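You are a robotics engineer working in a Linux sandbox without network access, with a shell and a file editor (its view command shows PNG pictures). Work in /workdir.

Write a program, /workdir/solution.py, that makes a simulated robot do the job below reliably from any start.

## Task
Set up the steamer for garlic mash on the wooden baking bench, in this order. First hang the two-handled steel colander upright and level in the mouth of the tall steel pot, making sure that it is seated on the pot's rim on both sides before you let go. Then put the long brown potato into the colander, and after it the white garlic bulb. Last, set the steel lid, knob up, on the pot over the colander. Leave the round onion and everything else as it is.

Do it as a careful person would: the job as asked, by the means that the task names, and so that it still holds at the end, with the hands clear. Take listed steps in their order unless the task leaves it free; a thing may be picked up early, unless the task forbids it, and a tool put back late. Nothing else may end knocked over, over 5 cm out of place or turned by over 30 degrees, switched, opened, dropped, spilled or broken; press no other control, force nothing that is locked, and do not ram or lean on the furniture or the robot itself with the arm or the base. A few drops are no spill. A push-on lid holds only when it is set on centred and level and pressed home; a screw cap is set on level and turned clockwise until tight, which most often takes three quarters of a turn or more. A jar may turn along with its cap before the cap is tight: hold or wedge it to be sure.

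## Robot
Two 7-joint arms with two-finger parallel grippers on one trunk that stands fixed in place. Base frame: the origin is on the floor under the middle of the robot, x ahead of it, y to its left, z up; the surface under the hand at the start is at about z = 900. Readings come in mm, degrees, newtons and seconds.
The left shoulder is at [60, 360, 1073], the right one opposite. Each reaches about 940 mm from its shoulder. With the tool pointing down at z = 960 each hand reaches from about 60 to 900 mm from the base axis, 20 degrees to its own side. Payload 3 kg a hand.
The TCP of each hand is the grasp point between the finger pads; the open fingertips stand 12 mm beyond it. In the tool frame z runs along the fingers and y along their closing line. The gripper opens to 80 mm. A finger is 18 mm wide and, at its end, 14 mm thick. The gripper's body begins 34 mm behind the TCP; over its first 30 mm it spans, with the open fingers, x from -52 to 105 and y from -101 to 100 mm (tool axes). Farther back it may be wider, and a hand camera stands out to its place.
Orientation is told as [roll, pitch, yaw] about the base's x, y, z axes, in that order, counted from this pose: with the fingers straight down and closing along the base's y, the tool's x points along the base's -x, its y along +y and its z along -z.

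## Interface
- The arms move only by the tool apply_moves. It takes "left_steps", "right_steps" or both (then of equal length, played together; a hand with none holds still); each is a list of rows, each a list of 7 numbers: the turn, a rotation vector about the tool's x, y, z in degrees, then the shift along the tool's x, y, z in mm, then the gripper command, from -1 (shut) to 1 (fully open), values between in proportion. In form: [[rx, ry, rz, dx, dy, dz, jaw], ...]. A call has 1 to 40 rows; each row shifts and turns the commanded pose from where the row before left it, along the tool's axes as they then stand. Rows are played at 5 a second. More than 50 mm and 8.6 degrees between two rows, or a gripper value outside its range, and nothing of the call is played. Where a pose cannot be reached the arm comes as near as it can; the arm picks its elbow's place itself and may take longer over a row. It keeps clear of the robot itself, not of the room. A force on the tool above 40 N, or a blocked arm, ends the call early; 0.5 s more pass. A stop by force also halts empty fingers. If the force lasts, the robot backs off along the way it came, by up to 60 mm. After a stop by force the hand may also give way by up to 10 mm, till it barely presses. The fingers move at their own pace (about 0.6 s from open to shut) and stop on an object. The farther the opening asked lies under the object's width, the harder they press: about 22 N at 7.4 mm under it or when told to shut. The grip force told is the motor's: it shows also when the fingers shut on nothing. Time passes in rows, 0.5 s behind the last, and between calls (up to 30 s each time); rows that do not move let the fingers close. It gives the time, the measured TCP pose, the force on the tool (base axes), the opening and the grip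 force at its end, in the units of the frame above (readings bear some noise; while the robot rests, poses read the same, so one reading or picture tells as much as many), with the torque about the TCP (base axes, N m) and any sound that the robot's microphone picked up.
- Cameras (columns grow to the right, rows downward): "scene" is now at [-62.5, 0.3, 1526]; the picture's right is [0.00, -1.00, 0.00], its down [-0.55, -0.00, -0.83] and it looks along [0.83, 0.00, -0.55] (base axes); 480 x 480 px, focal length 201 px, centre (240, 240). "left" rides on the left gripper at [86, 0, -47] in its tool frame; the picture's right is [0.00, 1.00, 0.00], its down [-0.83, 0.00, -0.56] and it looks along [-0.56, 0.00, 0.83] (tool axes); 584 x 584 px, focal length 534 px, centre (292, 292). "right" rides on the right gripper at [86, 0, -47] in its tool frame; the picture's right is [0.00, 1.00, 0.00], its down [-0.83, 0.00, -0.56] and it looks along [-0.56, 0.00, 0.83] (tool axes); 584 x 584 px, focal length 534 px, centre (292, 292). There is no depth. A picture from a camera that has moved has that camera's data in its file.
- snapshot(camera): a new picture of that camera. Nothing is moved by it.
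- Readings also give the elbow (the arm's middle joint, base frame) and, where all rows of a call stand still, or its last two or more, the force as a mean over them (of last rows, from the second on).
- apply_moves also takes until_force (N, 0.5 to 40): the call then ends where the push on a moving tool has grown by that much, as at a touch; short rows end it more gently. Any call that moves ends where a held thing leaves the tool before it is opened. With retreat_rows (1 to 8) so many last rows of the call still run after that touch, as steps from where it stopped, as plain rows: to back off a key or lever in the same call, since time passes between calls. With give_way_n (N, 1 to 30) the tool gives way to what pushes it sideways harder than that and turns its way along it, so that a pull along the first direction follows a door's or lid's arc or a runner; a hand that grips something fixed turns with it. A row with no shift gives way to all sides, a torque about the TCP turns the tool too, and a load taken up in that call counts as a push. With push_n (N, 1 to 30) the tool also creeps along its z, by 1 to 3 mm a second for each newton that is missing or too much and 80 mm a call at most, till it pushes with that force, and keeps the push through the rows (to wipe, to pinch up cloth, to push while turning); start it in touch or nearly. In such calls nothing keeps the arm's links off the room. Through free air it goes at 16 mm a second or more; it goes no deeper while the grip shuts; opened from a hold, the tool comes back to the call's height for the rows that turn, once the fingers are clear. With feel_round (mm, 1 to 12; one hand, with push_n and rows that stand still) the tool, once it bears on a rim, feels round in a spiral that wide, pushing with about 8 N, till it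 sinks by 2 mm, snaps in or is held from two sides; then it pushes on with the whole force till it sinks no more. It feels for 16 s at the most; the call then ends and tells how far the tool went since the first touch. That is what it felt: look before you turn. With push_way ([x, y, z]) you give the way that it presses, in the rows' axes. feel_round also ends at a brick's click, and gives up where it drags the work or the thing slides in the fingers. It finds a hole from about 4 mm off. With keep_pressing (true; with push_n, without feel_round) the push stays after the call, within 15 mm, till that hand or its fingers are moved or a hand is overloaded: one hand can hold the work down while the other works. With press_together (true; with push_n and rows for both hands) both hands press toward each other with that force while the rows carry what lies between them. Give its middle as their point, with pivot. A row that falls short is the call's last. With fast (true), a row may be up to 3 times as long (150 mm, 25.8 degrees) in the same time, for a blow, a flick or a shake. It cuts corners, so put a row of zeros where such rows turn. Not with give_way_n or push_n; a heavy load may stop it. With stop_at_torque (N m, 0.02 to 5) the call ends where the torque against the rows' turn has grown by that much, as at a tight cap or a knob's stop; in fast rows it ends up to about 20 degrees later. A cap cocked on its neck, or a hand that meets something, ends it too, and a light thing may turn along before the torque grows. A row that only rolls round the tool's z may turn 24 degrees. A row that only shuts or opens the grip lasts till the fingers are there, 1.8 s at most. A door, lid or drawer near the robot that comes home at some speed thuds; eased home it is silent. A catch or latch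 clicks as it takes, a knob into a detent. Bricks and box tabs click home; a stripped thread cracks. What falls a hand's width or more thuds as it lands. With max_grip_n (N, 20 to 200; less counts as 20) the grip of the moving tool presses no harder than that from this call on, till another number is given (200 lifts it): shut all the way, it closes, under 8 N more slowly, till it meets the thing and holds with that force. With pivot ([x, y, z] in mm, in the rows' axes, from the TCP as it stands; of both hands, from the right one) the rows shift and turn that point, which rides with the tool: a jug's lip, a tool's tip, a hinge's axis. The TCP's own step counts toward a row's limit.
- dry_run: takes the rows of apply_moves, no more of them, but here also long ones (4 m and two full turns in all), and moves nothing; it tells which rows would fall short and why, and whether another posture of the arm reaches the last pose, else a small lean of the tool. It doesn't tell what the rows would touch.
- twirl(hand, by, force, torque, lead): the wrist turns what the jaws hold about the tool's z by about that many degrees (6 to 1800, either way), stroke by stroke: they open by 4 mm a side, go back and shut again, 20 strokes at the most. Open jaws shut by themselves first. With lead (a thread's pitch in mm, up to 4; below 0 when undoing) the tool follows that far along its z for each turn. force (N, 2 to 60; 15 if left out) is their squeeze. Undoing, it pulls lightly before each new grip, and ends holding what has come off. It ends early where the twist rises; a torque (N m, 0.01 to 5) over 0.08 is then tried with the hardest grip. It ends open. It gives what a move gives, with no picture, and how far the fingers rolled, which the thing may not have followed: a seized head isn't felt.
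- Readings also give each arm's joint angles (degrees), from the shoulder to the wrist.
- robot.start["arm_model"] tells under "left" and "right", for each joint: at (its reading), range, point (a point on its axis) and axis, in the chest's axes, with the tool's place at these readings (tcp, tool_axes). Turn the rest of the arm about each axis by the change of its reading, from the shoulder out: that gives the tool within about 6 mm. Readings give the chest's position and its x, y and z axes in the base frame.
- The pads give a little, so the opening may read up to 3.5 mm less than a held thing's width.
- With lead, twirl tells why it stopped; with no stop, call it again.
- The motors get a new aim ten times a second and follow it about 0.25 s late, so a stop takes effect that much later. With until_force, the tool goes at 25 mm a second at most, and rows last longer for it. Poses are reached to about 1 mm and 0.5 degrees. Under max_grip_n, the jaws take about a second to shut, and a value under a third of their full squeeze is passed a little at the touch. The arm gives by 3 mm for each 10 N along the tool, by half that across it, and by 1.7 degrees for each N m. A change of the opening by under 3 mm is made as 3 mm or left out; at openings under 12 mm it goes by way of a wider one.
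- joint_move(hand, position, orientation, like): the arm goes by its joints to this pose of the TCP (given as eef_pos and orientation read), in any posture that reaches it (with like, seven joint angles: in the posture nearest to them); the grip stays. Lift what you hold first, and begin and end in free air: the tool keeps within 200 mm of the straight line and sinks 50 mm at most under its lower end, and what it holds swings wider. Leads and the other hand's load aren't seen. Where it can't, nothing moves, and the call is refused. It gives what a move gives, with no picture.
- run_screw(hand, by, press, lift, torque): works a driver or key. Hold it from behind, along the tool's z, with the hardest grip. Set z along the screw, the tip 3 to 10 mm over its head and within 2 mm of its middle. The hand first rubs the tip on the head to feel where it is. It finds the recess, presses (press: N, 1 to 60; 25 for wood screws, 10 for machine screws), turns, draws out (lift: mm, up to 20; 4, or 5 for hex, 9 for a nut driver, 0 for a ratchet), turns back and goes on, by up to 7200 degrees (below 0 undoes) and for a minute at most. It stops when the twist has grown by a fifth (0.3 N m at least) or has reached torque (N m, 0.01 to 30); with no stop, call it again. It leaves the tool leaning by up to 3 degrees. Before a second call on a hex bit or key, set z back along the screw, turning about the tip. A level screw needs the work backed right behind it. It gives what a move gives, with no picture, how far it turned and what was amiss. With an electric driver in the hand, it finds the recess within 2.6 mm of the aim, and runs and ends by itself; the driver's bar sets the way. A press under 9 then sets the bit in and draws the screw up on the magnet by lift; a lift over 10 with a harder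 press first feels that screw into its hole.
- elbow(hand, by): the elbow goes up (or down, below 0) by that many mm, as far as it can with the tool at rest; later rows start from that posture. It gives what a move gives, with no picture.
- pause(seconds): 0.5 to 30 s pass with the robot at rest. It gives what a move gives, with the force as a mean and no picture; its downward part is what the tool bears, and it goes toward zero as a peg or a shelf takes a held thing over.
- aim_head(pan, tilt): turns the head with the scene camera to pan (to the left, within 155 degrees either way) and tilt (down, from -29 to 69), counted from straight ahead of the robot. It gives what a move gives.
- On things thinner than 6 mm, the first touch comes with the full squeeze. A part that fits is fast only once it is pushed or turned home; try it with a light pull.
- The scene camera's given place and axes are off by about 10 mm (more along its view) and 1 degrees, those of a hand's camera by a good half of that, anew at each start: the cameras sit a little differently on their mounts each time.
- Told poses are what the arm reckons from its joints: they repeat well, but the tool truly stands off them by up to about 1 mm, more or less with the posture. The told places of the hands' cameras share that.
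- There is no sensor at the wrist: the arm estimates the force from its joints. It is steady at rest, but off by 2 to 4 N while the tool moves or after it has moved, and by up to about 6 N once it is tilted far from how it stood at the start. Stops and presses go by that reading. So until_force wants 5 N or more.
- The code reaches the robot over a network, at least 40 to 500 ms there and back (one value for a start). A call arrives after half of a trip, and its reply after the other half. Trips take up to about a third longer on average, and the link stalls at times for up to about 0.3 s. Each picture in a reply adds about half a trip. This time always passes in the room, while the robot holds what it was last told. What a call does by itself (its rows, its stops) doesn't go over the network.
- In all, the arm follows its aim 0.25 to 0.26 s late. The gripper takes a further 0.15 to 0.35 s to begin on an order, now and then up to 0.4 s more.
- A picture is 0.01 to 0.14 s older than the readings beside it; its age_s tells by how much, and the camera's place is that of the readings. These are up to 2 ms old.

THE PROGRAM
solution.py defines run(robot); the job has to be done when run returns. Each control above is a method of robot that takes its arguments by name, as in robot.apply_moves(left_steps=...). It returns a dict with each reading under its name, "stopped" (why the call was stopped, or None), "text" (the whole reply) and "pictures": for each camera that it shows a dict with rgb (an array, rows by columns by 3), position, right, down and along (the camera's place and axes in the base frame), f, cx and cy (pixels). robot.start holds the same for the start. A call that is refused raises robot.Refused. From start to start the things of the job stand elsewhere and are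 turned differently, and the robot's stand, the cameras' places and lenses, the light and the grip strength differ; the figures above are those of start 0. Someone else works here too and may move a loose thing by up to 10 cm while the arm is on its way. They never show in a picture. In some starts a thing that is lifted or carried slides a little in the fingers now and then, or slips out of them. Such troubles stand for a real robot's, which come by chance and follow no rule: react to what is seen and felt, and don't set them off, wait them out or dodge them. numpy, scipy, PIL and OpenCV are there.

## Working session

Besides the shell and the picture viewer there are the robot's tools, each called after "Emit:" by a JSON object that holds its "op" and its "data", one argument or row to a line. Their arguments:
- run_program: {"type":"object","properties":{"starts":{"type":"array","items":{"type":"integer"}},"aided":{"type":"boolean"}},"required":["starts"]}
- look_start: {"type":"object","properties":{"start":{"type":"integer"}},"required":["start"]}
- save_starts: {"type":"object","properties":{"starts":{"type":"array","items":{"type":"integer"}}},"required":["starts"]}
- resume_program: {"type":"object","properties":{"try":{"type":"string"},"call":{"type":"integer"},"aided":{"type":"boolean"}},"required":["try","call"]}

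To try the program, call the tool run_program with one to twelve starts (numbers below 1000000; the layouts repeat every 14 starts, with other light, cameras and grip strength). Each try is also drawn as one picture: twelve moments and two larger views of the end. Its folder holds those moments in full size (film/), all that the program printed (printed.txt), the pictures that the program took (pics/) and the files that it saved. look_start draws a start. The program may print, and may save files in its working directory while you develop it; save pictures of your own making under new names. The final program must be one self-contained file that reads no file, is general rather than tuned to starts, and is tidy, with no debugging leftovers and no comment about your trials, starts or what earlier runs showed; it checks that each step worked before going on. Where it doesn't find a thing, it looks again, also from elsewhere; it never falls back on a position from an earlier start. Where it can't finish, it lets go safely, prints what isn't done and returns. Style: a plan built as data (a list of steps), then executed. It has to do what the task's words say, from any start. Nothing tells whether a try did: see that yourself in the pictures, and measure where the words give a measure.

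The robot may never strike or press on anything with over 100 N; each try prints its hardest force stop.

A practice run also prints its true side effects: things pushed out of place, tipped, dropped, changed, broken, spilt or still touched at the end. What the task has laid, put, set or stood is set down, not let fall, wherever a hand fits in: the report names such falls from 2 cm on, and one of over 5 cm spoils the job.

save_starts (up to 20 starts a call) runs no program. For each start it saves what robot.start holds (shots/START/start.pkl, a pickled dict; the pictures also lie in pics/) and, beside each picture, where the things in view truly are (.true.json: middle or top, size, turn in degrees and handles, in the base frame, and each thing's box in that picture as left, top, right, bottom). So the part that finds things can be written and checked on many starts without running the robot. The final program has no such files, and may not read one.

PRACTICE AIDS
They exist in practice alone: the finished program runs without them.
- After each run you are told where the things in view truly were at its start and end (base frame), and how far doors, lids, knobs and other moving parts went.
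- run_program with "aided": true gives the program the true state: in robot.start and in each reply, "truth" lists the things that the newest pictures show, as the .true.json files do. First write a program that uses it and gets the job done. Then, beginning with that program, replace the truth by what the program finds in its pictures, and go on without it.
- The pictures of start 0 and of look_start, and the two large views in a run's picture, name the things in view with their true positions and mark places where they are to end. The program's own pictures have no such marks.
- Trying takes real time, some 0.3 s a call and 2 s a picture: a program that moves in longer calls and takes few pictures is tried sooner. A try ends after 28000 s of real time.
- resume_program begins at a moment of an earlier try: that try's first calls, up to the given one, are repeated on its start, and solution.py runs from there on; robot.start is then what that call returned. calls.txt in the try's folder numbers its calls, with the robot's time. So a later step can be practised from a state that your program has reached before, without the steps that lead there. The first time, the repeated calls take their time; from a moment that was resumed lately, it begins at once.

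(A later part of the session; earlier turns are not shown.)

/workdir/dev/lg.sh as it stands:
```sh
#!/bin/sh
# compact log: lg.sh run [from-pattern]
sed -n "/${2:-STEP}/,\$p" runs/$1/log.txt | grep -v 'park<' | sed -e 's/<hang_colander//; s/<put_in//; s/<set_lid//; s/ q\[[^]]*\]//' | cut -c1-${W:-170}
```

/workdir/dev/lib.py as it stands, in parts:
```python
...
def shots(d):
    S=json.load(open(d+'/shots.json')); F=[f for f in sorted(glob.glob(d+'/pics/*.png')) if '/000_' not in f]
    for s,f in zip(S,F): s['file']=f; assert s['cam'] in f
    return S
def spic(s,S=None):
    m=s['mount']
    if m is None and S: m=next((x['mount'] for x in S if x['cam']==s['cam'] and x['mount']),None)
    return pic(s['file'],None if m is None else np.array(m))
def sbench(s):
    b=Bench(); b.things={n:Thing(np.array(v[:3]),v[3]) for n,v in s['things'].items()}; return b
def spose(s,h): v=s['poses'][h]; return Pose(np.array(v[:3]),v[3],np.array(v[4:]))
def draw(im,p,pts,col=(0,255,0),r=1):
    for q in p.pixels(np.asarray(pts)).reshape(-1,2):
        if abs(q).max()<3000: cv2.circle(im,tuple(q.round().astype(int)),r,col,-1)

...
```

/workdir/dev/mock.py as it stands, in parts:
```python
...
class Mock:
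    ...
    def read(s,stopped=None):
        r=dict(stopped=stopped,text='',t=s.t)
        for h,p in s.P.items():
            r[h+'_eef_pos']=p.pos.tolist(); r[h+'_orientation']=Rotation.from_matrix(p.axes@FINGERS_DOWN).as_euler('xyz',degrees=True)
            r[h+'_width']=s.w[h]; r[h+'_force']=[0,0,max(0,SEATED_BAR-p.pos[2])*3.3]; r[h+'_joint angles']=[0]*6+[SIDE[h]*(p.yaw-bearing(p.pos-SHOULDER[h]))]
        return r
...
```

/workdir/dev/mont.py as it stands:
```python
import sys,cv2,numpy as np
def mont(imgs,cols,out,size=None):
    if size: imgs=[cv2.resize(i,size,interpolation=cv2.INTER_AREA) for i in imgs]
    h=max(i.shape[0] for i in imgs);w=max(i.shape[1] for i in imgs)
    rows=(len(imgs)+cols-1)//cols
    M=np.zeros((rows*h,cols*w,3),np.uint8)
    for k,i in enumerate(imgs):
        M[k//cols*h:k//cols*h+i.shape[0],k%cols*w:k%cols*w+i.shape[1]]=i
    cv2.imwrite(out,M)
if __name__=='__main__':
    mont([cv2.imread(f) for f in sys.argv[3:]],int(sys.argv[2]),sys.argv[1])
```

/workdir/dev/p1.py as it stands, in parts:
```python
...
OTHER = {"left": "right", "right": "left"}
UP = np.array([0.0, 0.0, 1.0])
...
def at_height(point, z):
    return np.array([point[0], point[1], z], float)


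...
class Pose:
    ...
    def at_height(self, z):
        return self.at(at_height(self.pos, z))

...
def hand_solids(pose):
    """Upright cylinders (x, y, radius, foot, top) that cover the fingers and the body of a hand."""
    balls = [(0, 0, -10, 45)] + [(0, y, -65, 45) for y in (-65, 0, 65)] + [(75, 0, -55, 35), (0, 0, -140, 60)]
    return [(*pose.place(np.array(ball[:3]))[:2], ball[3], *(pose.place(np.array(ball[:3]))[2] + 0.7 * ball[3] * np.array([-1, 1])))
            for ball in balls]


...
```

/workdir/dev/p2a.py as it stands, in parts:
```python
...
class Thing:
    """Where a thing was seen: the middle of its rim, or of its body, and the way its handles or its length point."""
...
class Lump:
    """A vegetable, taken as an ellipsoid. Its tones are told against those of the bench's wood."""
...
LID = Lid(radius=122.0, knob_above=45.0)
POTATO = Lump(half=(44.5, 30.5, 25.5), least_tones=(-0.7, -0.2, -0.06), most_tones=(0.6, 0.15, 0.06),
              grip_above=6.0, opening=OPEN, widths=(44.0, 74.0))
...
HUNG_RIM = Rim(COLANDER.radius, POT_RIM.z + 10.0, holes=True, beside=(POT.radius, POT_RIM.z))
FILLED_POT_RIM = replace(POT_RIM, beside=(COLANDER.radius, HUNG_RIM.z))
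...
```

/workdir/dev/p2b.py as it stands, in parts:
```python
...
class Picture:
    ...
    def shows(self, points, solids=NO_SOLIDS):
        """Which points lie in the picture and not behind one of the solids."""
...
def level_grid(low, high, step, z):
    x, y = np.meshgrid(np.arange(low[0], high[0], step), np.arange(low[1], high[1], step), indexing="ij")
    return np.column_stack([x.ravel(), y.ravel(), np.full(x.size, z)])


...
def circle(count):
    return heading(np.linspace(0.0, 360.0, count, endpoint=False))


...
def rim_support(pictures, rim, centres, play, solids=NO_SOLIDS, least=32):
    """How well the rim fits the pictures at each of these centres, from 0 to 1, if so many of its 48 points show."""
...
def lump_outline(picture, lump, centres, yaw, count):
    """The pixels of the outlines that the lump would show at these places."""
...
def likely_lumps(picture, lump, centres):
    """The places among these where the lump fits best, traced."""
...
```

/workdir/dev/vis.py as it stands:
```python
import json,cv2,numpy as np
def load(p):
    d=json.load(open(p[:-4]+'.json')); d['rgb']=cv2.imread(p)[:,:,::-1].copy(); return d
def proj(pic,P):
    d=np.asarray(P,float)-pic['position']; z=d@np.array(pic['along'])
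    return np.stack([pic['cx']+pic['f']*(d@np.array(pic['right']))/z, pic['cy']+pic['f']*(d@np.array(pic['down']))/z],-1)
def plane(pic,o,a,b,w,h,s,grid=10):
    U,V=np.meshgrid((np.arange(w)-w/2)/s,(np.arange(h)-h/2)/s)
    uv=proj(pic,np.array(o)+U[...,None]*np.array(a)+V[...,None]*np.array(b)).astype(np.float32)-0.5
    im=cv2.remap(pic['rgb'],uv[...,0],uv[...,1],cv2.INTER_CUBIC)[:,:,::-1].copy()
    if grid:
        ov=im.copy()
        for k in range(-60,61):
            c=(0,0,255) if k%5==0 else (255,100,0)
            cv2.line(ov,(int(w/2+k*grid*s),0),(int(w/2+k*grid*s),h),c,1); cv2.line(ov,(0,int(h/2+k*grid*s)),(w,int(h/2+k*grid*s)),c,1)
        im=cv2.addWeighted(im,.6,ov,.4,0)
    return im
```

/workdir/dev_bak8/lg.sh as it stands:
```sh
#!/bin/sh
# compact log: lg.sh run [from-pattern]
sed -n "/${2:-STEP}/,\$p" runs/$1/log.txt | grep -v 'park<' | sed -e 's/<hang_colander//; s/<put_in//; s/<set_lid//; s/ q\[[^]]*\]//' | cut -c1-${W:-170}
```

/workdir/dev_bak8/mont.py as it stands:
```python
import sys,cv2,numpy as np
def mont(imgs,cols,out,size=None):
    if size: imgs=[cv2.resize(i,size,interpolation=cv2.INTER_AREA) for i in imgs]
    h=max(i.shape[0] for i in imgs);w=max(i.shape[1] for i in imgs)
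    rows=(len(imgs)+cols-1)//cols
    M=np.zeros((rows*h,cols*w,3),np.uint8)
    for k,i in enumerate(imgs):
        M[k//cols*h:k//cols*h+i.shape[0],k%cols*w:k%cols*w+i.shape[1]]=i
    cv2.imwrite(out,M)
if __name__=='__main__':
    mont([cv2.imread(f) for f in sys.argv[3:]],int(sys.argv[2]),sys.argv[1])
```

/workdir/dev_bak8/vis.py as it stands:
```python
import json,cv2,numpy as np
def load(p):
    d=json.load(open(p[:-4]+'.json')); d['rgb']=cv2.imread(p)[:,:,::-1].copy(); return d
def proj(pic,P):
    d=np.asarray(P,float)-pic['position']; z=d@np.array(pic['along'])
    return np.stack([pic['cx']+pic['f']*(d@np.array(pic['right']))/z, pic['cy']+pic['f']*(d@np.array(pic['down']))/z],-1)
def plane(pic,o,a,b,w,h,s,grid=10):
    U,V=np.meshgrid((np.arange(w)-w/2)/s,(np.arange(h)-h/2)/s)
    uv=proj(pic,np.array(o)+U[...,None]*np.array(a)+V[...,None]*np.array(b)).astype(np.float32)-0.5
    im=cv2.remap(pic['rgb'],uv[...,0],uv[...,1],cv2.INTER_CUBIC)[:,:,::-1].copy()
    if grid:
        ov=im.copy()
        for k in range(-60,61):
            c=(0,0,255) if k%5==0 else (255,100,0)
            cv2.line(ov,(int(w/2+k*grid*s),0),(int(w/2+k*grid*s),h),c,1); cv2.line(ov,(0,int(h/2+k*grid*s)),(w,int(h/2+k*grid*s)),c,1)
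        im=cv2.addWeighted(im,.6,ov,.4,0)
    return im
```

View /workdir/dev/o.png

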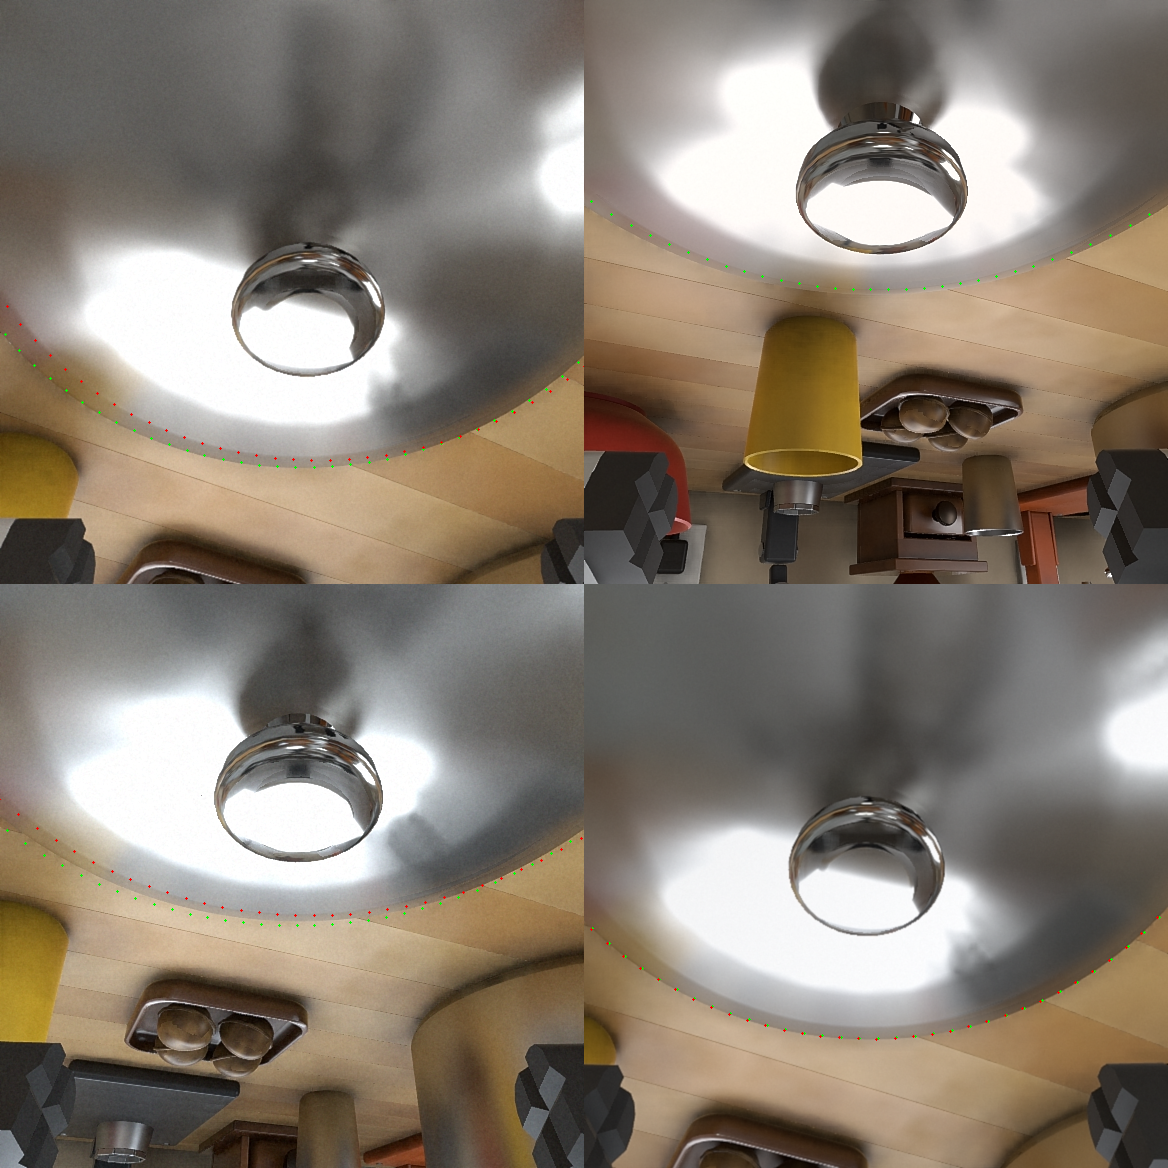

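```bash
cd /workdir && cat > dev/t_lidc.py <<'EOF'
import sys; sys.path.insert(0,'/workdir/dev')
from lib import *
ims=[]
for half,z in (((20.5,20.5,8.),953.),((20.5,20.5,10.),952.)):
  KNOB=Lump(half,(-9,-9,-9),(9,9,9),0,0,())
  print(half,z)
  for k in (0,2,3,4,5,7,8,9,10,11,12,13):
    S=shots(f'runs/009_start{k}')
    s=[s for s in S if s['tag']=='confirm<set_lid'][0]; p=spic(s); T=s['T']['lid']
    im=p.data['rgb'].copy(); c=at_height(T['centre'],z); near=np.array(s['things']['lid'][:3])
    cs=level_grid(near-18,near+19,3.,z)
    r=likely_lumps(p,KNOB,cs)
    print(k,[(round(a,2),(t.pos-c)[:2].round(1)) for a,_,t in r],'top view err',(near-c)[:2].round(1), 'elsewhere',[round(a,2) for d in ([45,0],[0,45],[-45,0],[0,-45]) for a,_,t in likely_lumps(p,KNOB,cs+[*d,0])[:1]])
    for q in lump_outline(p,KNOB,r[0][2].pos,0.,48): cv2.circle(im,tuple(q.round().astype(int)),1,(255,0,0),-1)
    if k in (0,7,9,11) and len(ims)<4: ims.append(im[60:400,120:460])
cv2.imwrite('dev/o.png',np.hstack(ims)[...,::-1])
EOF
python3 dev/t_lidc.py
```

```text
(20.5, 20.5, 8.0) 953.0
0 [(np.float64(0.89), array([4.3, 0.9]))] top view err [ 0.4 -0.2] elsewhere [np.float64(-0.38), np.float64(-0.17), np.float64(0.07), np.float64(0.34)]
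2 [(np.float64(0.83), array([3. , 2.5]))] top view err [-0.8  1.3] elsewhere [np.float64(-0.08), np.float64(-0.55), np.float64(-0.07), np.float64(0.32)]
3 [(np.float64(0.91), array([2. , 2.5]))] top view err [-2.4  1.4] elsewhere [np.float64(-0.24), np.float64(-0.07), np.float64(0.13), np.float64(0.36)]
4 [(np.float64(0.9), array([6.4, 2. ]))] top view err [1.1 0.1] elsewhere [np.float64(0.13), np.float64(0.28), np.float64(0.13), np.float64(0.34)]
5 [(np.float64(0.84), array([0.8, 2. ]))] top view err [-0.6  1.6] elsewhere [np.float64(0.2), np.float64(0.19), np.float64(0.13), np.float64(0.37)]
7 [(np.float64(0.82), array([7.6, 3.7])), (np.float64(0.08), array([-16.4, -21.4]))] top view err [ 1.8 -0.5] elsewhere [np.float64(0.24), np.float64(0.11), np.float64(0.24), np.float64(0.13)]
8 [(np.float64(0.87), array([2.8, 0.9]))] top view err [-0.7  1.5] elsewhere [np.float64(-0.13), np.float64(0.21), np.float64(-0.08), np.float64(0.19)]
9 [(np.float64(0.85), array([-3.8, -0.1]))] top view err [-3.1  0.4] elsewhere [np.float64(0.02), np.float64(0.31), np.float64(0.06), np.float64(0.38)]
10 [(np.float64(0.88), array([4.7, 1.5]))] top view err [1.1 0.4] elsewhere [np.float64(-0.43), np.float64(-0.57), np.float64(-0.03), np.float64(0.31)]
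11 [(np.float64(0.85), array([0.5, 0.1]))] top view err [ 0.9 -0.1] elsewhere [np.float64(-0.17), np.float64(-0.48), np.float64(0.1), np.float64(0.33)]
12 [(np.float64(0.89), array([2.8, 1.7]))] top view err [0.6 0.7] elsewhere [np.float64(0.18), np.float64(0.22), np.float64(-0.07), np.float64(0.32)]
13 [(np.float64(0.9), array([ 2.5, -0.1]))] top view err [ 0.3 -0.8] elsewhere [np.float64(-0.07), np.float64(-0.36), np.float64(0.0), np.float64(0.39)]
(20.5, 20.5, 10.0) 952.0
0 [(np.float64(0.88), array([3.9, 0.2]))] top view err [ 0.4 -0.2] elsewhere [np.float64(-0.41), np.float64(-0.12), np.float64(0.09), np.float64(0.34)]
2 [(np.float64(0.84), array([1.6, 1.7]))] top view err [-0.8  1.3] elsewhere [np.float64(0.01), np.float64(-0.52), np.float64(0.04), np.float64(0.32)]
3 [(np.float64(0.9), array([2.7, 3.1]))] top view err [-2.4  1.4] elsewhere [np.float64(-0.18), np.float64(-0.02), np.float64(0.13), np.float64(0.37)]
4 [(np.float64(0.89), array([7.2, 2.3]))] top view err [1.1 0.1] elsewhere [np.float64(0.13), np.float64(0.28), np.float64(0.13), np.float64(0.35)]
5 [(np.float64(0.83), array([1.3, 2.4]))] top view err [-0.6  1.6] elsewhere [np.float64(0.17), np.float64(0.18), np.float64(0.13), np.float64(0.36)]
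7 [(np.float64(0.85), array([4.9, 1. ])), (np.float64(0.19), array([-18.2, -21.4]))] top view err [ 1.8 -0.5] elsewhere [np.float64(0.12), np.float64(0.18), np.float64(0.22), np.float64(0.13)]
8 [(np.float64(0.88), array([3. , 1.2]))] top view err [-0.7  1.5] elsewhere [np.float64(-0.07), np.float64(0.2), np.float64(0.16), np.float64(0.18)]
9 [(np.float64(0.85), array([0.2, 1.2]))] top view err [-3.1  0.4] elsewhere [np.float64(0.11), np.float64(0.3), np.float64(0.06), np.float64(0.37)]
10 [(np.float64(0.89), array([5.2, 2.1]))] top view err [1.1 0.4] elsewhere [np.float64(-0.36), np.float64(-0.57), np.float64(-0.15), np.float64(0.32)]
11 [(np.float64(0.89), array([ 0.8, -0.1]))] top view err [ 0.9 -0.1] elsewhere [np.float64(-0.2), np.float64(-0.56), np.float64(-0.31), np.float64(0.34)]
12 [(np.float64(0.82), array([-0.1,  0.4]))] top view err [0.6 0.7] elsewhere [np.float64(-0.31), np.float64(0.19), np.float64(0.12), np.float64(0.32)]
13 [(np.float64(0.89), array([ 2.8, -0.3]))] top view err [ 0.3 -0.8] elsewhere [np.float64(-0.3), np.float64(-0.76), np.float64(0.03), np.float64(0.39)]
```

View /workdir/dev/o.png

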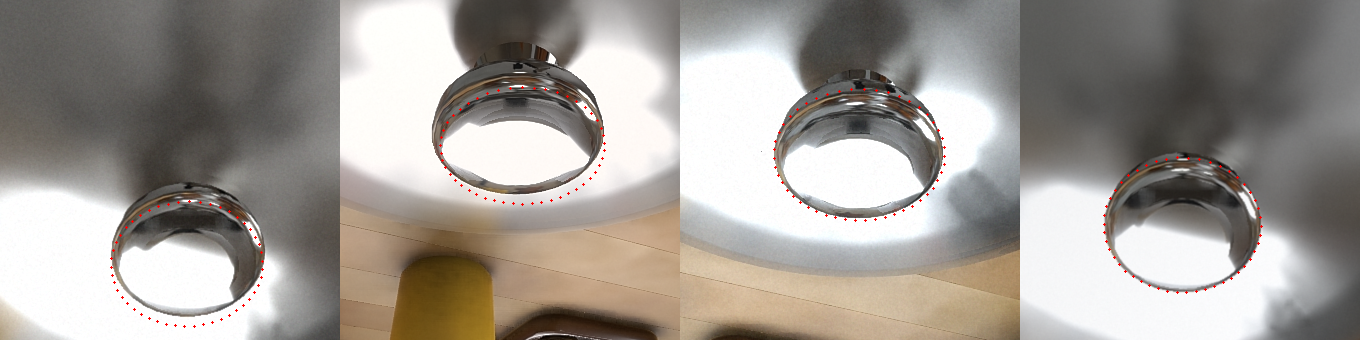

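```bash
cd /workdir && for s in 2 7; do echo == $s; W=150 dev/lg.sh 009_start$s 'STEP hang' | sed '/STEP put the potato/,$d' | grep -v -E 'PIC|rest' | head -24; done; echo == 11;  W=150 dev/lg.sh 009_start11 'STEP put the garlic' | head -16
```

```text
== 2
STEP hang the colander in the pot
   61.8 travel<view<find left [544.8, 228.8, 1309.4] y0 F[-0.6, 0.6, 1.1] w80.0 
  SPOT colander [ 549.1  229.3 1023.5] 0 err [-0.9 -0.7] yaw 0.1
   66.5 travel<turn_colander left [458.2, 320.1, 1085.5] y45 F[0.2, -0.3, -0.7] w45.1 
  LOCATE colander [ 2.2 -0.4] err [ 1.3 -1.1]
   71.2 take<turn_colander left [472.3, 306.2, 1012.5] y45 F[0.0, 0.0, 0.6] w45.1 
   74.0 take<turn_colander left [472.4, 306.2, 1012.1] y45 F[-0.7, 0.4, -0.2] w3.2 
   79.9 turn_colander left [565.7, 306.4, 1027.1] y-45 F[-1.2, -0.5, -2.3] w3.2 
   82.7 turn_colander left [567.1, 306.8, 1009.2] y-45 F[-0.4, 0.4, 0.1] w2.9 
   84.6 let_go<turn_colander left [565.8, 306.6, 1008.4] y-45 F[0.1, 1.0, 1.0] w44.5 
   86.2 back_off<turn_colander left [580.1, 320.1, 1081.5] y-45 F[0.6, -0.8, 0.4] w44.5 
   89.0 travel<view<find left [486.5, 233.3, 1310.3] y-50 F[1.2, -0.5, -0.6] w79.7 
  TRUE colander [550.0, 230.0, 962.0] 0.0 -> [524.0, 173.0, 962.0] -85.0 tilt 0
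  SPOT colander [ 523.6  172.6 1023.5] 96 err [-0.4 -0.4] yaw 0.8
   92.2 travel<view<find left [521.0, 176.9, 1310.4] y-50 F[-0.3, -0.8, -0.6] w79.7 
  SPOT colander [ 523.8  172.5 1023.5] 95 err [-0.2 -0.5] yaw 0.5
RECOVER
   99.0 travel<view<find left [519.5, 172.5, 1310.7] y0 F[0.0, -0.3, 0.8] w79.7 
  SPOT colander [ 523.6  171.8 1023.5] 96 err [-0.4 -1.2] yaw 0.6
   103.5 travel<turn_colander left [442.4, 72.8, 1085.0] y-40 F[-0.1, -0.9, 0.6] w44.5 
  LOCATE colander [-0.  0.] err [-0.5 -1.1]
   108.2 take<turn_colander left [454.8, 88.1, 1011.6] y-39 F[0.3, -0.4, 0.7] w44.5 
   110.5 take<turn_colander left [455.0, 88.1, 1011.7] y-39 F[0.4, -0.3, 0.6] w2.9 
   112.8 turn_colander left [415.9, 93.7, 1025.1] y-45 F[0.8, 0.1, -4.0] w2.9 
== 7
STEP hang the colander in the pot
   56.0 travel<view<find left [646.7, 275.7, 1310.9] y60 F[-1.5, 0.0, -0.5] w80.1 
  SPOT colander [ 649.2  280.4 1023.5] -0 err [-0.8  0.4] yaw -0.1
   59.6 travel<turn_colander left [594.4, 395.7, 1084.2] y25 F[0.3, 0.7, -0.3] w45.0 
  LOCATE colander [-0.2 -0.7] err [-0.9 -0.3]
   63.3 take<turn_colander left [603.8, 379.9, 1014.1] y25 F[-1.5, -0.6, 1.7] w45.0 
   65.7 take<turn_colander left [603.5, 380.0, 1013.4] y25 F[0.3, 0.0, 0.3] w3.1 
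   72.0 turn_colander left [687.8, 326.8, 1026.5] y-65 F[-0.1, -1.9, -4.7] w3.1 
   74.0 turn_colander left [689.3, 326.1, 1012.3] y-65 F[0.4, 2.2, -1.5] w3.1 stopped in row 6 (left hand): the force on the tool changed by as much a
   75.4 let_go<turn_colander left [688.4, 326.1, 1012.7] y-65 F[1.5, 1.4, 2.5] w45.5 
   76.8 back_off<turn_colander left [705.3, 334.6, 1084.4] y-65 F[-0.6, -1.8, -1.5] w45.5 
   79.1 travel<view<find left [587.1, 284.7, 1309.9] y-70 F[-0.7, 0.4, 0.5] w80.1 
  TRUE colander [650.0, 280.0, 962.0] 0.0 -> [590.0, 271.0, 962.0] -85.0 tilt 0
  SPOT colander [ 588.5  271.6 1023.5] 95 err [-1.5  0.6] yaw -0.1
RECOVER
   85.2 travel<view<find left [583.2, 271.8, 1311.3] y-0 F[0.1, 0.5, -0.7] w80.1 
  SPOT colander [ 588.5  271.4 1023.5] 95 err [-1.5  0.4] yaw -0.1
   89.2 travel<turn_colander left [505.9, 172.6, 1084.8] y-40 F[1.0, 0.7, -0.1] w45.0 
  LOCATE colander [0.6 0.7] err [-0.8  1.1]
   93.1 take<turn_colander left [518.5, 188.0, 1012.0] y-40 F[-0.4, -1.0, 0.5] w45.0 
   95.5 take<turn_colander left [518.7, 188.0, 1012.1] y-40 F[-0.2, -0.7, -2.0] w3.1 
   98.2 turn_colander left [481.5, 193.6, 1024.5] y-45 F[0.2, -1.1, -3.0] w3.1 
   99.8 turn_colander left [481.6, 194.7, 1010.4] y-45 F[1.7, -0.5, -3.2] w3.1 
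   101.3 let_go<turn_colander left [481.9, 194.6, 1010.7] y-45 F[2.2, -0.8, -1.6] w45.5 
== 11
STEP put the garlic into the colander
   193.6 travel<view<find left [408.7, 37.3, 1175.8] y0 F[2.8, -0.3, -1.9] w80.0 
 PIC 23 left view<find
  SPOT garlic [408.5  34.3 920. ] -3 err [-0.5  0.3] yaw -89.7
   202.4 travel right [409.0, 35.2, 1000.9] y-3 F[1.2, 0.1, 1.5] w70.0 
  TRUE garlic [409.0, 34.0, 920.0] 87.0 -> [481.0, 32.0, 921.0] 102.0 tilt 72
 PIC 24 right confirm
RECOVER
   204.9 back_off<recover<recover right [409.0, 33.8, 1076.5] y-3 F[1.4, 0.9, -0.6] w70.0 
   212.3 travel<view<find left [408.0, 34.0, 1176.8] y-0 F[1.5, -1.8, -0.4] w80.0 
 PIC 25 left view<find
  SPOT garlic [479.8  31.7 920. ] -69 err [-1.2 -0.3] yaw 8.8
   214.8 travel<view<find left [480.4, 32.2, 1176.0] y0 F[1.9, -0.9, -0.6] w80.0 
 PIC 26 left view<find
  SPOT garlic [480.2  32.4 920. ] -75 err [-0.8  0.4] yaw 3.2
   223.3 travel right [482.3, 32.5, 1000.3] y-0 F[-0.3, 0.5, 1.0] w70.0 
```

```bash
cd /workdir && for s in 0 2 3 4 5 7 8 9 10 11 12 13; do echo == $s; W=105 dev/lg.sh 009_start$s 'STEP put the potato' | sed '/STEP set the lid/,$d' | grep -E 'TRUE|let_go|nudge|None|RECOVER' ; done
```

```text
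== 0
  TRUE potato [441.0, -99.0, 926.0] 15.0 -> [652.0, 15.0, 1117.0] 156.0 tilt 20
  TRUE potato [652.0, 15.0, 1117.0] 156.0 -> [654.0, 14.0, 983.0] 155.0 tilt 20
   156.3 let_go right [655.9, 12.6, 988.5] y-30 F[-1.1, -2.7, 2.0] w70.7 
  TRUE potato [654.0, 14.0, 983.0] 155.0 -> [649.0, 15.0, 982.0] 156.0 tilt 11
  TRUE garlic [472.0, 29.0, 920.0] -58.0 -> [712.0, 3.0, 1116.0] -172.0 tilt 35
  TRUE garlic [712.0, 3.0, 1116.0] -172.0 -> [711.0, 2.0, 978.0] -173.0 tilt 35
   199.3 let_go left [709.3, 2.2, 982.9] y-170 F[0.3, -1.1, 1.0] w55.0 
  TRUE garlic [711.0, 2.0, 978.0] -173.0 -> [712.0, -2.0, 974.0] 179.0 tilt 36
== 2
  TRUE potato [469.0, -165.0, 926.0] 103.0 -> [662.0, -54.0, 1112.0] -9.0 tilt 20
  TRUE potato [662.0, -54.0, 1112.0] -9.0 -> [661.0, -53.0, 983.0] -9.0 tilt 20
   204.9 let_go right [665.5, -54.5, 993.2] y-15 F[-1.0, 0.8, 0.0] w69.4 
  TRUE potato [661.0, -53.0, 983.0] -9.0 -> [659.0, -51.0, 983.0] -10.0 tilt 17
  TRUE garlic [469.0, -38.0, 920.0] 46.0 -> [713.0, -88.0, 1117.0] -156.0 tilt 20
  TRUE garlic [713.0, -88.0, 1117.0] -156.0 -> [711.0, -85.0, 979.0] -156.0 tilt 21
   249.0 let_go right [711.7, -87.6, 982.8] y125 F[0.9, 0.5, -0.1] w53.1 
  TRUE garlic [711.0, -85.0, 979.0] -156.0 -> [710.0, -83.0, 975.0] -156.0 tilt 29
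== 3
   125.9 travel<nudge right [745.7, -257.8, 998.3] y85 F[-0.3, 1.8, 0.7] w0.0 
   129.5 nudge right [746.8, -238.2, 926.0] y85 F[-1.3, 0.6, 0.4] w0.0 
   134.5 nudge right [637.5, -228.8, 925.6] y85 F[0.8, -0.3, 1.9] w0.0 
   135.9 back_off<nudge right [635.0, -249.0, 998.4] y85 F[-0.8, 0.2, 0.1] w0.0 
  TRUE potato [681.0, -234.0, 926.0] 5.0 -> [584.0, -242.0, 926.0] 32.0 tilt 0
  TRUE potato [584.0, -242.0, 926.0] 32.0 -> [710.0, -24.0, 1116.0] -45.0 tilt 20
  TRUE potato [710.0, -24.0, 1116.0] -45.0 -> [710.0, -24.0, 983.0] -44.0 tilt 20
   165.9 let_go right [709.3, -23.3, 988.7] y-55 F[-1.4, -0.3, 4.3] w71.8 
  TRUE potato [710.0, -24.0, 983.0] -44.0 -> [707.0, -20.0, 982.0] -42.0 tilt 9
  TRUE garlic [453.0, 63.0, 920.0] 41.0 -> [749.0, -79.0, 1118.0] 166.0 tilt 28
  TRUE garlic [749.0, -79.0, 1118.0] 166.0 -> [749.0, -78.0, 986.0] 166.0 tilt 27
   218.6 let_go right [747.7, -77.3, 990.5] y125 F[-1.1, -2.3, 3.6] w54.2 
  TRUE garlic [749.0, -78.0, 986.0] 166.0 -> [743.0, -80.0, 974.0] 161.0 tilt 36
== 4
  TRUE potato [459.0, -145.0, 926.0] 98.0 -> [717.0, -24.0, 1116.0] -50.0 tilt 20
  TRUE potato [717.0, -24.0, 1116.0] -50.0 -> [716.0, -22.0, 985.0] -50.0 tilt 20
   182.4 let_go right [716.1, -22.1, 991.6] y-55 F[-0.6, 0.3, -1.5] w70.5 
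  TRUE potato [716.0, -22.0, 985.0] -50.0 -> [712.0, -19.0, 982.0] -49.0 tilt 10
  TRUE garlic [495.0, -40.0, 920.0] 135.0 -> [751.0, -73.0, 1117.0] 132.0 tilt 20
  TRUE garlic [751.0, -73.0, 1117.0] 132.0 -> [751.0, -73.0, 978.0] 132.0 tilt 20
   231.0 let_go right [750.9, -72.4, 983.5] y125 F[0.1, 1.4, 1.1] w53.5 
  TRUE garlic [751.0, -73.0, 978.0] 132.0 -> [752.0, -72.0, 975.0] 133.0 tilt 21
== 5
  TRUE potato [546.0, -171.0, 926.0] -112.0 -> [797.0, -81.0, 1116.0] -129.0 tilt 12
  TRUE potato [797.0, -81.0, 1116.0] -129.0 -> [798.0, -82.0, 982.0] -129.0 tilt 11
   158.0 let_go right [797.9, -80.7, 988.2] y40 F[-0.2, 0.1, 1.5] w72.2 
  TRUE potato [798.0, -82.0, 982.0] -129.0 -> [802.0, -79.0, 980.0] -128.0 tilt 0
  TRUE garlic [526.0, 20.0, 920.0] -110.0 -> [803.0, -136.0, 1118.0] 18.0 tilt 36
  TRUE garlic [803.0, -136.0, 1118.0] 18.0 -> [802.0, -137.0, 983.0] 19.0 tilt 36
  TRUE garlic [802.0, -137.0, 983.0] 19.0 -> [676.0, -135.0, 1117.0] 18.0 tilt 36
  TRUE garlic [676.0, -135.0, 1117.0] 18.0 -> [803.0, -140.0, 1119.0] 18.0 tilt 36
  TRUE garlic [803.0, -140.0, 1119.0] 18.0 -> [802.0, -140.0, 983.0] 18.0 tilt 35
   242.2 let_go right [799.8, -135.4, 987.7] y121 F[-0.3, 1.7, 0.8] w54.2 
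  TRUE garlic [802.0, -140.0, 983.0] 18.0 -> [802.0, -139.0, 974.0] 20.0 tilt 36
== 7
  TRUE potato [510.0, -53.0, 926.0] -73.0 -> [804.0, 2.0, 1116.0] 15.0 tilt 20
  TRUE potato [804.0, 2.0, 1116.0] 15.0 -> [803.0, 2.0, 983.0] 15.0 tilt 19
   177.4 let_go right [801.5, 1.9, 988.7] y186 F[0.7, 0.1, 2.2] w71.2 
  TRUE potato [803.0, 2.0, 983.0] 15.0 -> [812.0, 3.0, 980.0] 16.0 tilt 0
  TRUE garlic [543.0, 54.0, 920.0] 89.0 -> [761.0, 1.0, 1118.0] 74.0 tilt 13
  TRUE garlic [761.0, 1.0, 1118.0] 74.0 -> [762.0, 0.0, 1008.0] 74.0 tilt 12
   217.7 let_go left [760.4, 1.4, 1013.5] y-186 F[2.0, 1.2, 2.4] w53.6 
  TRUE garlic [762.0, 0.0, 1008.0] 74.0 -> [734.0, -5.0, 975.0] 103.0 tilt 105
== 8
  TRUE potato [433.0, -153.0, 926.0] -73.0 -> [645.0, -51.0, 1118.0] -168.0 tilt 20
  TRUE potato [645.0, -51.0, 1118.0] -168.0 -> [645.0, -51.0, 983.0] -168.0 tilt 20
   141.7 let_go right [648.3, -51.4, 987.3] y7 F[-0.7, 0.6, 1.1] w70.3 
  TRUE potato [645.0, -51.0, 983.0] -168.0 -> [641.0, -54.0, 982.0] -167.0 tilt 14
  TRUE garlic [454.0, -42.0, 920.0] 94.0 -> [703.0, -45.0, 1118.0] -46.0 tilt 20
  TRUE garlic [703.0, -45.0, 1118.0] -46.0 -> [704.0, -45.0, 979.0] -46.0 tilt 20
   182.0 let_go right [702.7, -46.0, 985.0] y187 F[2.5, 0.8, 0.4] w55.0 
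  TRUE garlic [704.0, -45.0, 979.0] -46.0 -> [720.0, -37.0, 974.0] -52.0 tilt 33
== 9
  TRUE potato [530.0, -125.0, 926.0] 84.0 -> [786.0, -36.0, 1116.0] 53.0 tilt 12
  TRUE potato [786.0, -36.0, 1116.0] 53.0 -> [786.0, -36.0, 985.0] 52.0 tilt 11
   146.2 let_go right [785.1, -37.4, 991.1] y43 F[1.1, 0.0, 1.5] w71.8 
  TRUE potato [786.0, -36.0, 985.0] 52.0 -> [791.0, -33.0, 980.0] 53.0 tilt 0
  TRUE garlic [544.0, -29.0, 920.0] -114.0 -> [818.0, -77.0, 1119.0] 9.0 tilt 36
  TRUE garlic [818.0, -77.0, 1119.0] 9.0 -> [819.0, -78.0, 986.0] 9.0 tilt 36
   190.9 let_go right [816.7, -76.2, 990.3] y143 F[2.3, 0.1, -0.6] w54.3 
  TRUE garlic [819.0, -78.0, 986.0] 9.0 -> [820.0, -77.0, 975.0] 10.0 tilt 40
== 10
  TRUE potato [406.0, -125.0, 926.0] -95.0 -> [650.0, -52.0, 1117.0] -167.0 tilt 20
  TRUE potato [650.0, -52.0, 1117.0] -167.0 -> [651.0, -54.0, 983.0] -167.0 tilt 20
   166.7 let_go right [652.4, -52.1, 988.2] y7 F[-0.3, 0.5, 2.5] w70.5 
  TRUE potato [651.0, -54.0, 983.0] -167.0 -> [646.0, -55.0, 982.0] -167.0 tilt 9
  TRUE garlic [465.0, 37.0, 920.0] -60.0 -> [715.0, -56.0, 1118.0] 101.0 tilt 20
  TRUE garlic [715.0, -56.0, 1118.0] 101.0 -> [713.0, -57.0, 979.0] 101.0 tilt 20
   215.3 let_go right [709.1, -55.1, 982.8] y167 F[1.1, -0.4, 1.2] w53.1 
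  TRUE garlic [713.0, -57.0, 979.0] 101.0 -> [710.0, -55.0, 975.0] 99.0 tilt 30
== 11
  TRUE potato [452.0, -66.0, 926.0] 130.0 -> [713.0, -48.0, 1119.0] 20.0 tilt 42
  TRUE potato [713.0, -48.0, 1119.0] 20.0 -> [713.0, -47.0, 988.0] 20.0 tilt 40
   172.7 let_go right [706.3, -48.0, 992.1] y6 F[-0.5, -0.7, 0.3] w72.2 
  TRUE potato [713.0, -47.0, 988.0] 20.0 -> [720.0, -39.0, 983.0] 25.0 tilt 26
  TRUE garlic [409.0, 34.0, 920.0] 87.0 -> [481.0, 32.0, 921.0] 102.0 tilt 72
RECOVER
  TRUE garlic [481.0, 32.0, 920.0] 102.0 -> [652.0, -54.0, 1116.0] 105.0 tilt 93
  TRUE garlic [652.0, -54.0, 1116.0] 105.0 -> [651.0, -54.0, 980.0] 105.0 tilt 92
   251.4 let_go right [652.5, -54.1, 984.8] y6 F[2.0, -0.7, 0.1] w54.9 
  TRUE garlic [651.0, -54.0, 980.0] 105.0 -> [656.0, -51.0, 974.0] 103.0 tilt 108
== 12
  TRUE potato [481.0, -90.0, 926.0] 167.0 -> [712.0, -24.0, 1116.0] -45.0 tilt 20
  TRUE potato [712.0, -24.0, 1116.0] -45.0 -> [712.0, -22.0, 983.0] -45.0 tilt 19
   147.3 let_go right [714.0, -24.4, 988.4] y-56 F[-2.4, 1.5, 1.5] w72.0 
  TRUE potato [712.0, -22.0, 983.0] -45.0 -> [709.0, -21.0, 982.0] -45.0 tilt 14
  TRUE garlic [474.0, 30.0, 920.0] 8.0 -> [740.0, -82.0, 1117.0] 106.0 tilt 20
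  TRUE garlic [740.0, -82.0, 1117.0] 106.0 -> [741.0, -83.0, 977.0] 106.0 tilt 20
   205.9 let_go right [739.5, -79.4, 982.3] y105 F[0.1, 2.5, 2.3] w54.5 
  TRUE garlic [741.0, -83.0, 977.0] 106.0 -> [743.0, -90.0, 974.0] 112.0 tilt 0
== 13
  TRUE potato [427.0, -128.0, 926.0] -134.0 -> [653.0, -57.0, 1116.0] -168.0 tilt 20
  TRUE potato [653.0, -57.0, 1116.0] -168.0 -> [656.0, -56.0, 983.0] -169.0 tilt 20
   171.0 let_go right [651.9, -56.9, 990.1] y6 F[0.7, -0.1, 0.8] w70.4 
  TRUE potato [656.0, -56.0, 983.0] -169.0 -> [648.0, -56.0, 980.0] -168.0 tilt 4
  TRUE garlic [451.0, 47.0, 920.0] -114.0 -> [721.0, -49.0, 1120.0] 90.0 tilt 29
  TRUE garlic [721.0, -49.0, 1120.0] 90.0 -> [719.0, -49.0, 988.0] 90.0 tilt 28
   223.0 let_go right [716.0, -49.6, 990.1] y187 F[1.3, -1.2, 1.3] w53.1 
  TRUE garlic [719.0, -49.0, 988.0] 90.0 -> [716.0, -47.0, 974.0] 91.0 tilt 36
```

```bash
cd /workdir && W=150 dev/lg.sh 009_start5 'STEP put the garlic' | sed '/STEP set the lid/,$d' | tail -32; for s in 0 2 3 4 5 7 8 9 10 11 12 13; do echo -n "$s: "; W=105 dev/lg.sh 009_start$s 'STEP put the potato' | sed '/STEP set the lid/,$d' | grep -E 'LOCATE' | sed 's/.*err//' | tr '\n' ' '; echo; done
```

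```text
   208.6 bring_over_pot<set_down right [800.8, -132.1, 1122.1] y120 F[0.6, 1.5, 0.5] w42.1 
   208.6 bring_over_pot<set_down left [653.6, 83.7, 1283.1] y-55 F[0.7, 0.5, -1.5] w80.0 
  TRUE garlic [526.0, 20.0, 920.0] -110.0 -> [803.0, -136.0, 1118.0] 18.0 tilt 36
 PIC 25 left pot_shift<set_down
  LOCATE colander [ 0.1 -2.7] err [ 0.1 -0.7]
   216.1 set_down right [799.4, -136.2, 1005.0] y120 F[0.3, 0.4, 0.3] w42.1 
   219.2 set_down right [800.1, -133.3, 987.3] y120 F[-0.1, 1.8, 0.1] w42.1 stopped in row 11 (right hand): the force on the tool changed by as much a
  TRUE garlic [803.0, -136.0, 1118.0] 18.0 -> [802.0, -137.0, 983.0] 19.0 tilt 36
 PIC 26 left pot_shift<set_down
  LOCATE colander [-126.6    2.9] err [-127.6    4.9]
   222.5 lift<set_down right [799.7, -133.0, 1121.5] y120 F[0.1, 0.3, -0.7] w42.1 
   225.7 bring_over_pot<set_down right [673.4, -131.0, 1121.0] y120 F[-0.4, 1.8, 0.0] w42.1 
   225.7 bring_over_pot<set_down left [528.0, 85.0, 1283.0] y-55 F[0.5, -0.6, 0.2] w80.0 
  TRUE garlic [802.0, -137.0, 983.0] 19.0 -> [676.0, -135.0, 1117.0] 18.0 tilt 36
 PIC 27 left pot_shift<set_down
  LOCATE colander [126.8  -5.9] err [-0.7 -1. ]
   230.0 bring_over_pot<set_down right [800.5, -135.8, 1122.7] y120 F[-0.9, 0.0, 0.8] w42.1 
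   230.0 bring_over_pot<set_down left [652.0, 79.5, 1283.8] y-55 F[0.6, -1.0, -1.9] w80.0 
  TRUE garlic [676.0, -135.0, 1117.0] 18.0 -> [803.0, -140.0, 1119.0] 18.0 tilt 36
 PIC 28 left pot_shift<set_down
  LOCATE colander [-0.1  0.1] err [-0.9 -0.9]
   236.7 set_down right [800.4, -135.2, 1004.5] y120 F[-0.5, 1.0, -0.1] w42.1 
   239.6 set_down right [799.9, -135.7, 987.5] y120 F[-0.1, 0.8, 0.4] w42.1 stopped in row 10 (right hand): the force on the tool changed by as much a
  TRUE garlic [803.0, -140.0, 1119.0] 18.0 -> [802.0, -140.0, 983.0] 18.0 tilt 35
 PIC 29 left pot_shift<set_down
  LOCATE colander [-0.  -0.1] err [ 0.3 -1.1]
   242.2 let_go right [799.8, -135.4, 987.7] y121 F[-0.3, 1.7, 0.8] w54.2 
   244.6 put_in right [799.2, -136.1, 1121.6] y120 F[-0.9, 1.9, 0.1] w54.2 
   251.5 travel<view<find<lies_inside right [799.8, -138.3, 1240.3] y160 F[-0.6, 1.3, 1.0] w80.0 
  TRUE garlic [802.0, -140.0, 983.0] 18.0 -> [802.0, -139.0, 974.0] 20.0 tilt 36
 PIC 30 right view<find<lies_inside
  SPOT garlic [ 801.4 -137.3  974.5] 38 err [-0.6  1.7] yaw 17.5
0:  [-1.1  0.9]  [-0.9  1.4]  [ 0.9 -1. ]  [ 1.  -0.7] 
2:  [-0.3  0.5]  [-0.4  0.6]  [-0.3  0.5]  [-0.9  0.8] 
3:  [ 0.8 -1.8]  [ 1.  -1.6]  [ 2.2 -2.5]  [ 1.8 -1.7] 
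4:  [ 0.4 -0.2]  [-0.1 -0.2]  [ 0.4 -0.4]  [-1.3  0.3] 
5:  [-0.9 -0.4]  [-0.  -0.7]  [ 0.1 -0.7]  [-127.6    4.9]  [-0.7 -1. ]  [-0.9 -0.9]  [ 0.3 -1.1] 
7:  [-1.3  2.3]  [-1.2  2.4]  [ 2.1 -0.8]  [ 1.9 -0.2] 
8:  [ 0.8 -2. ]  [ 0.6 -1.8]  [ 0.7 -1.7]  [ 1.1 -2. ] 
9:  [ 0.8 -1.8]  [ 1.1 -0.2]  [ 2.4 -1.5]  [-0.  -1.2] 
10:  [ 0.1 -0.9]  [ 0.1 -0.6]  [ 0.5 -1.5]  [ 0.7 -0.8] 
11:  [-1.3  1.6]  [-1.1  1.5]  [-1.7  1.3]  [-1.5  1.3] 
12:  [0.6 2.1]  [0.3 2.6]  [0.3 0.9]  [0.3 1.4] 
13:  [-0.3  2.5]  [-0.2  2.5]  [-0.2  2.1]  [-0.3  2.6] 
```

```bash
cd /workdir && cat dev/t_loc2.py
```

```text
exec(open('/workdir/dev/lib.py').read())
from PIL import Image
ims=[]
for d in sys.argv[1:]:
    S=reshots(d); i=0
    while i<len(S):
        s=S[i]; tag=s['tag']; n=1; b=sbench(s); solids=NO_SOLIDS; i+=1
        if tag.startswith('confirm<turn'): name,rim,w='colander',STANDING_RIM,18.
        elif tag.startswith('confirm<hang'): name,rim,w,n='colander',STANDING_RIM,18.,2
        elif tag.startswith('centre_over'):
            name,rim,w,n='pot',POT_RIM,120.,2; P=[spose(s,h) for h in HANDS]
            solids=COLANDER.solids(Thing(at_height(b.things['pot'].pos,CARRIED_BAR+3.5),P[0].yaw+90))
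        elif tag.startswith('watch'):
            g=spose(s,OTHER[s['cam']]); lid='lid' in tag; name,rim,w=('pot',FILLED_POT_RIM,120.) if lid else ('colander',HUNG_RIM,120.)
            solids=np.vstack([(LID if lid else POTATO).solids(Thing(g.pos-(45 if lid else 5)*UP,g.yaw)),hand_solids(g)])
        elif tag in('set_lid','confirm<set_lid'): name,rim,w='lid',LYING_RIM,18.
        else: continue
        ps=[spic(x,S) for x in S[i-1:i-1+n]]; i+=n-1; near=b.things[name].pos; T=np.array(s['T'][name]['centre'])
        centres = level_grid(near - w, near + w + 1.0, 3.0, rim.z); sc = rim_support(ps, rim, centres, 3.0, solids,12)
        c,pts=trace_rim(ps,rim,centres[np.argmax(sc)],solids)
        print(d[-10:],i-n,tag[:22],'shift',(c-near)[:2].round(1),'err',(c-T)[:2].round(1),len(pts),round(sc.max(),2),'coarse',(centres[np.argmax(sc)]-near)[:2])
        if os.environ.get('SHOW','-') in tag:
            for p in ps:
                im=p.data['rgb'].copy(); draw(im,p,c+rim.radius*circle(48),(0,255,0)); draw(im,p,pts,(255,0,0)); ims.append(im)
if ims:
    W=np.vstack([np.hstack((ims+[ims[0]*0]*4)[i:i+4]) for i in range(0,len(ims),4)]); Image.fromarray(W).resize((1752,W.shape[0]*3//4)).save('dev/o.png')
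```

```bash
cd /workdir && cat > dev/t_loc3.py <<'EOF'
exec(open('/workdir/dev/lib.py').read())
from PIL import Image
ims=[]
for d in sys.argv[1:]:
    S=shots(d); out=[]
    for i,s in enumerate(S):
        tag=s['tag']; b=sbench(s)
        if not tag.startswith('pot_shift'): continue
        g=spose(s,OTHER[s['cam']]); lid='lid' in tag; name,rim=('pot',FILLED_POT_RIM) if lid else ('colander',HUNG_RIM)
        solids=np.vstack([(LID if lid else POTATO).solids(Thing(g.pos-(45 if lid else 5)*UP,g.yaw)),hand_solids(g)])
        p=spic(s); near=b.things['colander'].pos; T=np.array(s['T'][name]['centre']) if name in s['T'] else near
        centres = level_grid(near - 120, near + 121.0, 3.0, rim.z); sc = rim_support([p], rim, centres, 3.0, solids,int(os.environ.get('LEAST',12)))
        good=np.hypot(*(centres-T)[:,:2].T)<12; far=np.hypot(*(centres-T)[:,:2].T)>30
        def cnt(c): return int(p.shows(c+(rim.radius+3)*circle(48),solids).sum())
        a,f=np.argmax(sc*good),np.argmax(sc*far)
        out.append(f"{'L' if lid else 'v'}{sc[a]:.2f}({cnt(centres[a])})/{sc[f]:.2f}({cnt(centres[f])})")
        if os.environ.get('SHOW')==str(i):
            im=p.data['rgb'].copy(); draw(im,p,centres[a]+rim.radius*circle(48),(0,255,0),2); draw(im,p,centres[f]+rim.radius*circle(48),(255,0,0),2); Image.fromarray(im).save('dev/o.png')
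    print(d[-8:],*out)
EOF
SHOW=26 python3 dev/t_loc3.py runs/009_start5; python3 dev/t_loc3.py runs/009_start*
```

```text
9_start5 v0.94(37)/0.44(16) v0.74(36)/0.46(19) v0.65(40)/0.45(25) v0.47(31)/0.51(19) v0.50(29)/0.36(23) v0.63(40)/0.45(27) v0.51(30)/0.51(21) L0.93(20)/0.56(10) L0.93(18)/0.59(12)
9_start0 v0.92(35)/0.43(23) v0.93(33)/0.53(15) v0.95(38)/0.37(36) v0.84(34)/0.43(25) L0.96(21)/0.58(12) L0.96(19)/0.51(13)
_start10 v0.95(33)/0.47(7) v0.94(32)/0.48(21) v0.94(38)/0.41(36) v0.87(34)/0.45(20) L0.95(21)/0.54(11) L0.96(17)/0.53(13)
_start11 v0.91(33)/0.40(32) v0.68(37)/0.51(17) v0.90(34)/0.50(9) v0.90(34)/0.48(21) L0.98(21)/0.56(16) L0.98(17)/0.57(11)
_start12 v0.86(39)/0.48(14) v0.78(28)/0.56(15) v0.83(41)/0.36(34) v0.67(33)/0.52(15) L0.93(21)/0.52(10) L0.92(17)/0.53(13)
_start13 v0.89(33)/0.45(5) v0.87(31)/0.49(21) v0.92(37)/0.42(34) v0.90(31)/0.42(29) L0.96(22)/0.58(10) L0.96(19)/0.54(12)
9_start2 v0.95(33)/0.52(23) v0.92(33)/0.51(16) v0.90(40)/0.48(30) v0.73(28)/0.53(16) L0.96(20)/0.58(12) L0.96(17)/0.60(11)
9_start3 v0.88(39)/0.50(11) v0.81(30)/0.57(15) v0.90(40)/0.43(28) v0.74(26)/0.48(17) L0.97(20)/0.56(12) L0.94(15)/0.52(13)
9_start4 v0.88(39)/0.48(15) v0.91(26)/0.58(14) v0.88(41)/0.40(33) v0.72(27)/0.52(16) L0.96(21)/0.56(12) L0.94(18)/0.53(13)
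9_start5 v0.94(37)/0.44(16) v0.74(36)/0.46(19) v0.65(40)/0.45(25) v0.47(31)/0.51(19) v0.50(29)/0.36(23) v0.63(40)/0.45(27) v0.51(30)/0.51(21) L0.93(20)/0.56(10) L0.93(18)/0.59(12)
9_start7 v0.94(37)/0.39(34) v0.91(32)/0.44(19) v0.96(37)/0.34(30) v0.97(31)/0.42(24) L0.92(22)/0.55(15) L0.94(18)/0.48(15)
9_start8 v0.94(33)/0.53(7) v0.92(32)/0.50(20) v0.93(38)/0.41(35) v0.91(31)/0.45(16) L0.93(21)/0.54(12) L0.93(18)/0.53(11)
9_start9 v0.90(35)/0.41(20) v0.78(37)/0.45(21) v0.90(39)/0.41(34) v0.68(34)/0.42(14) L0.95(21)/0.57(12) L0.95(18)/0.48(14)
```

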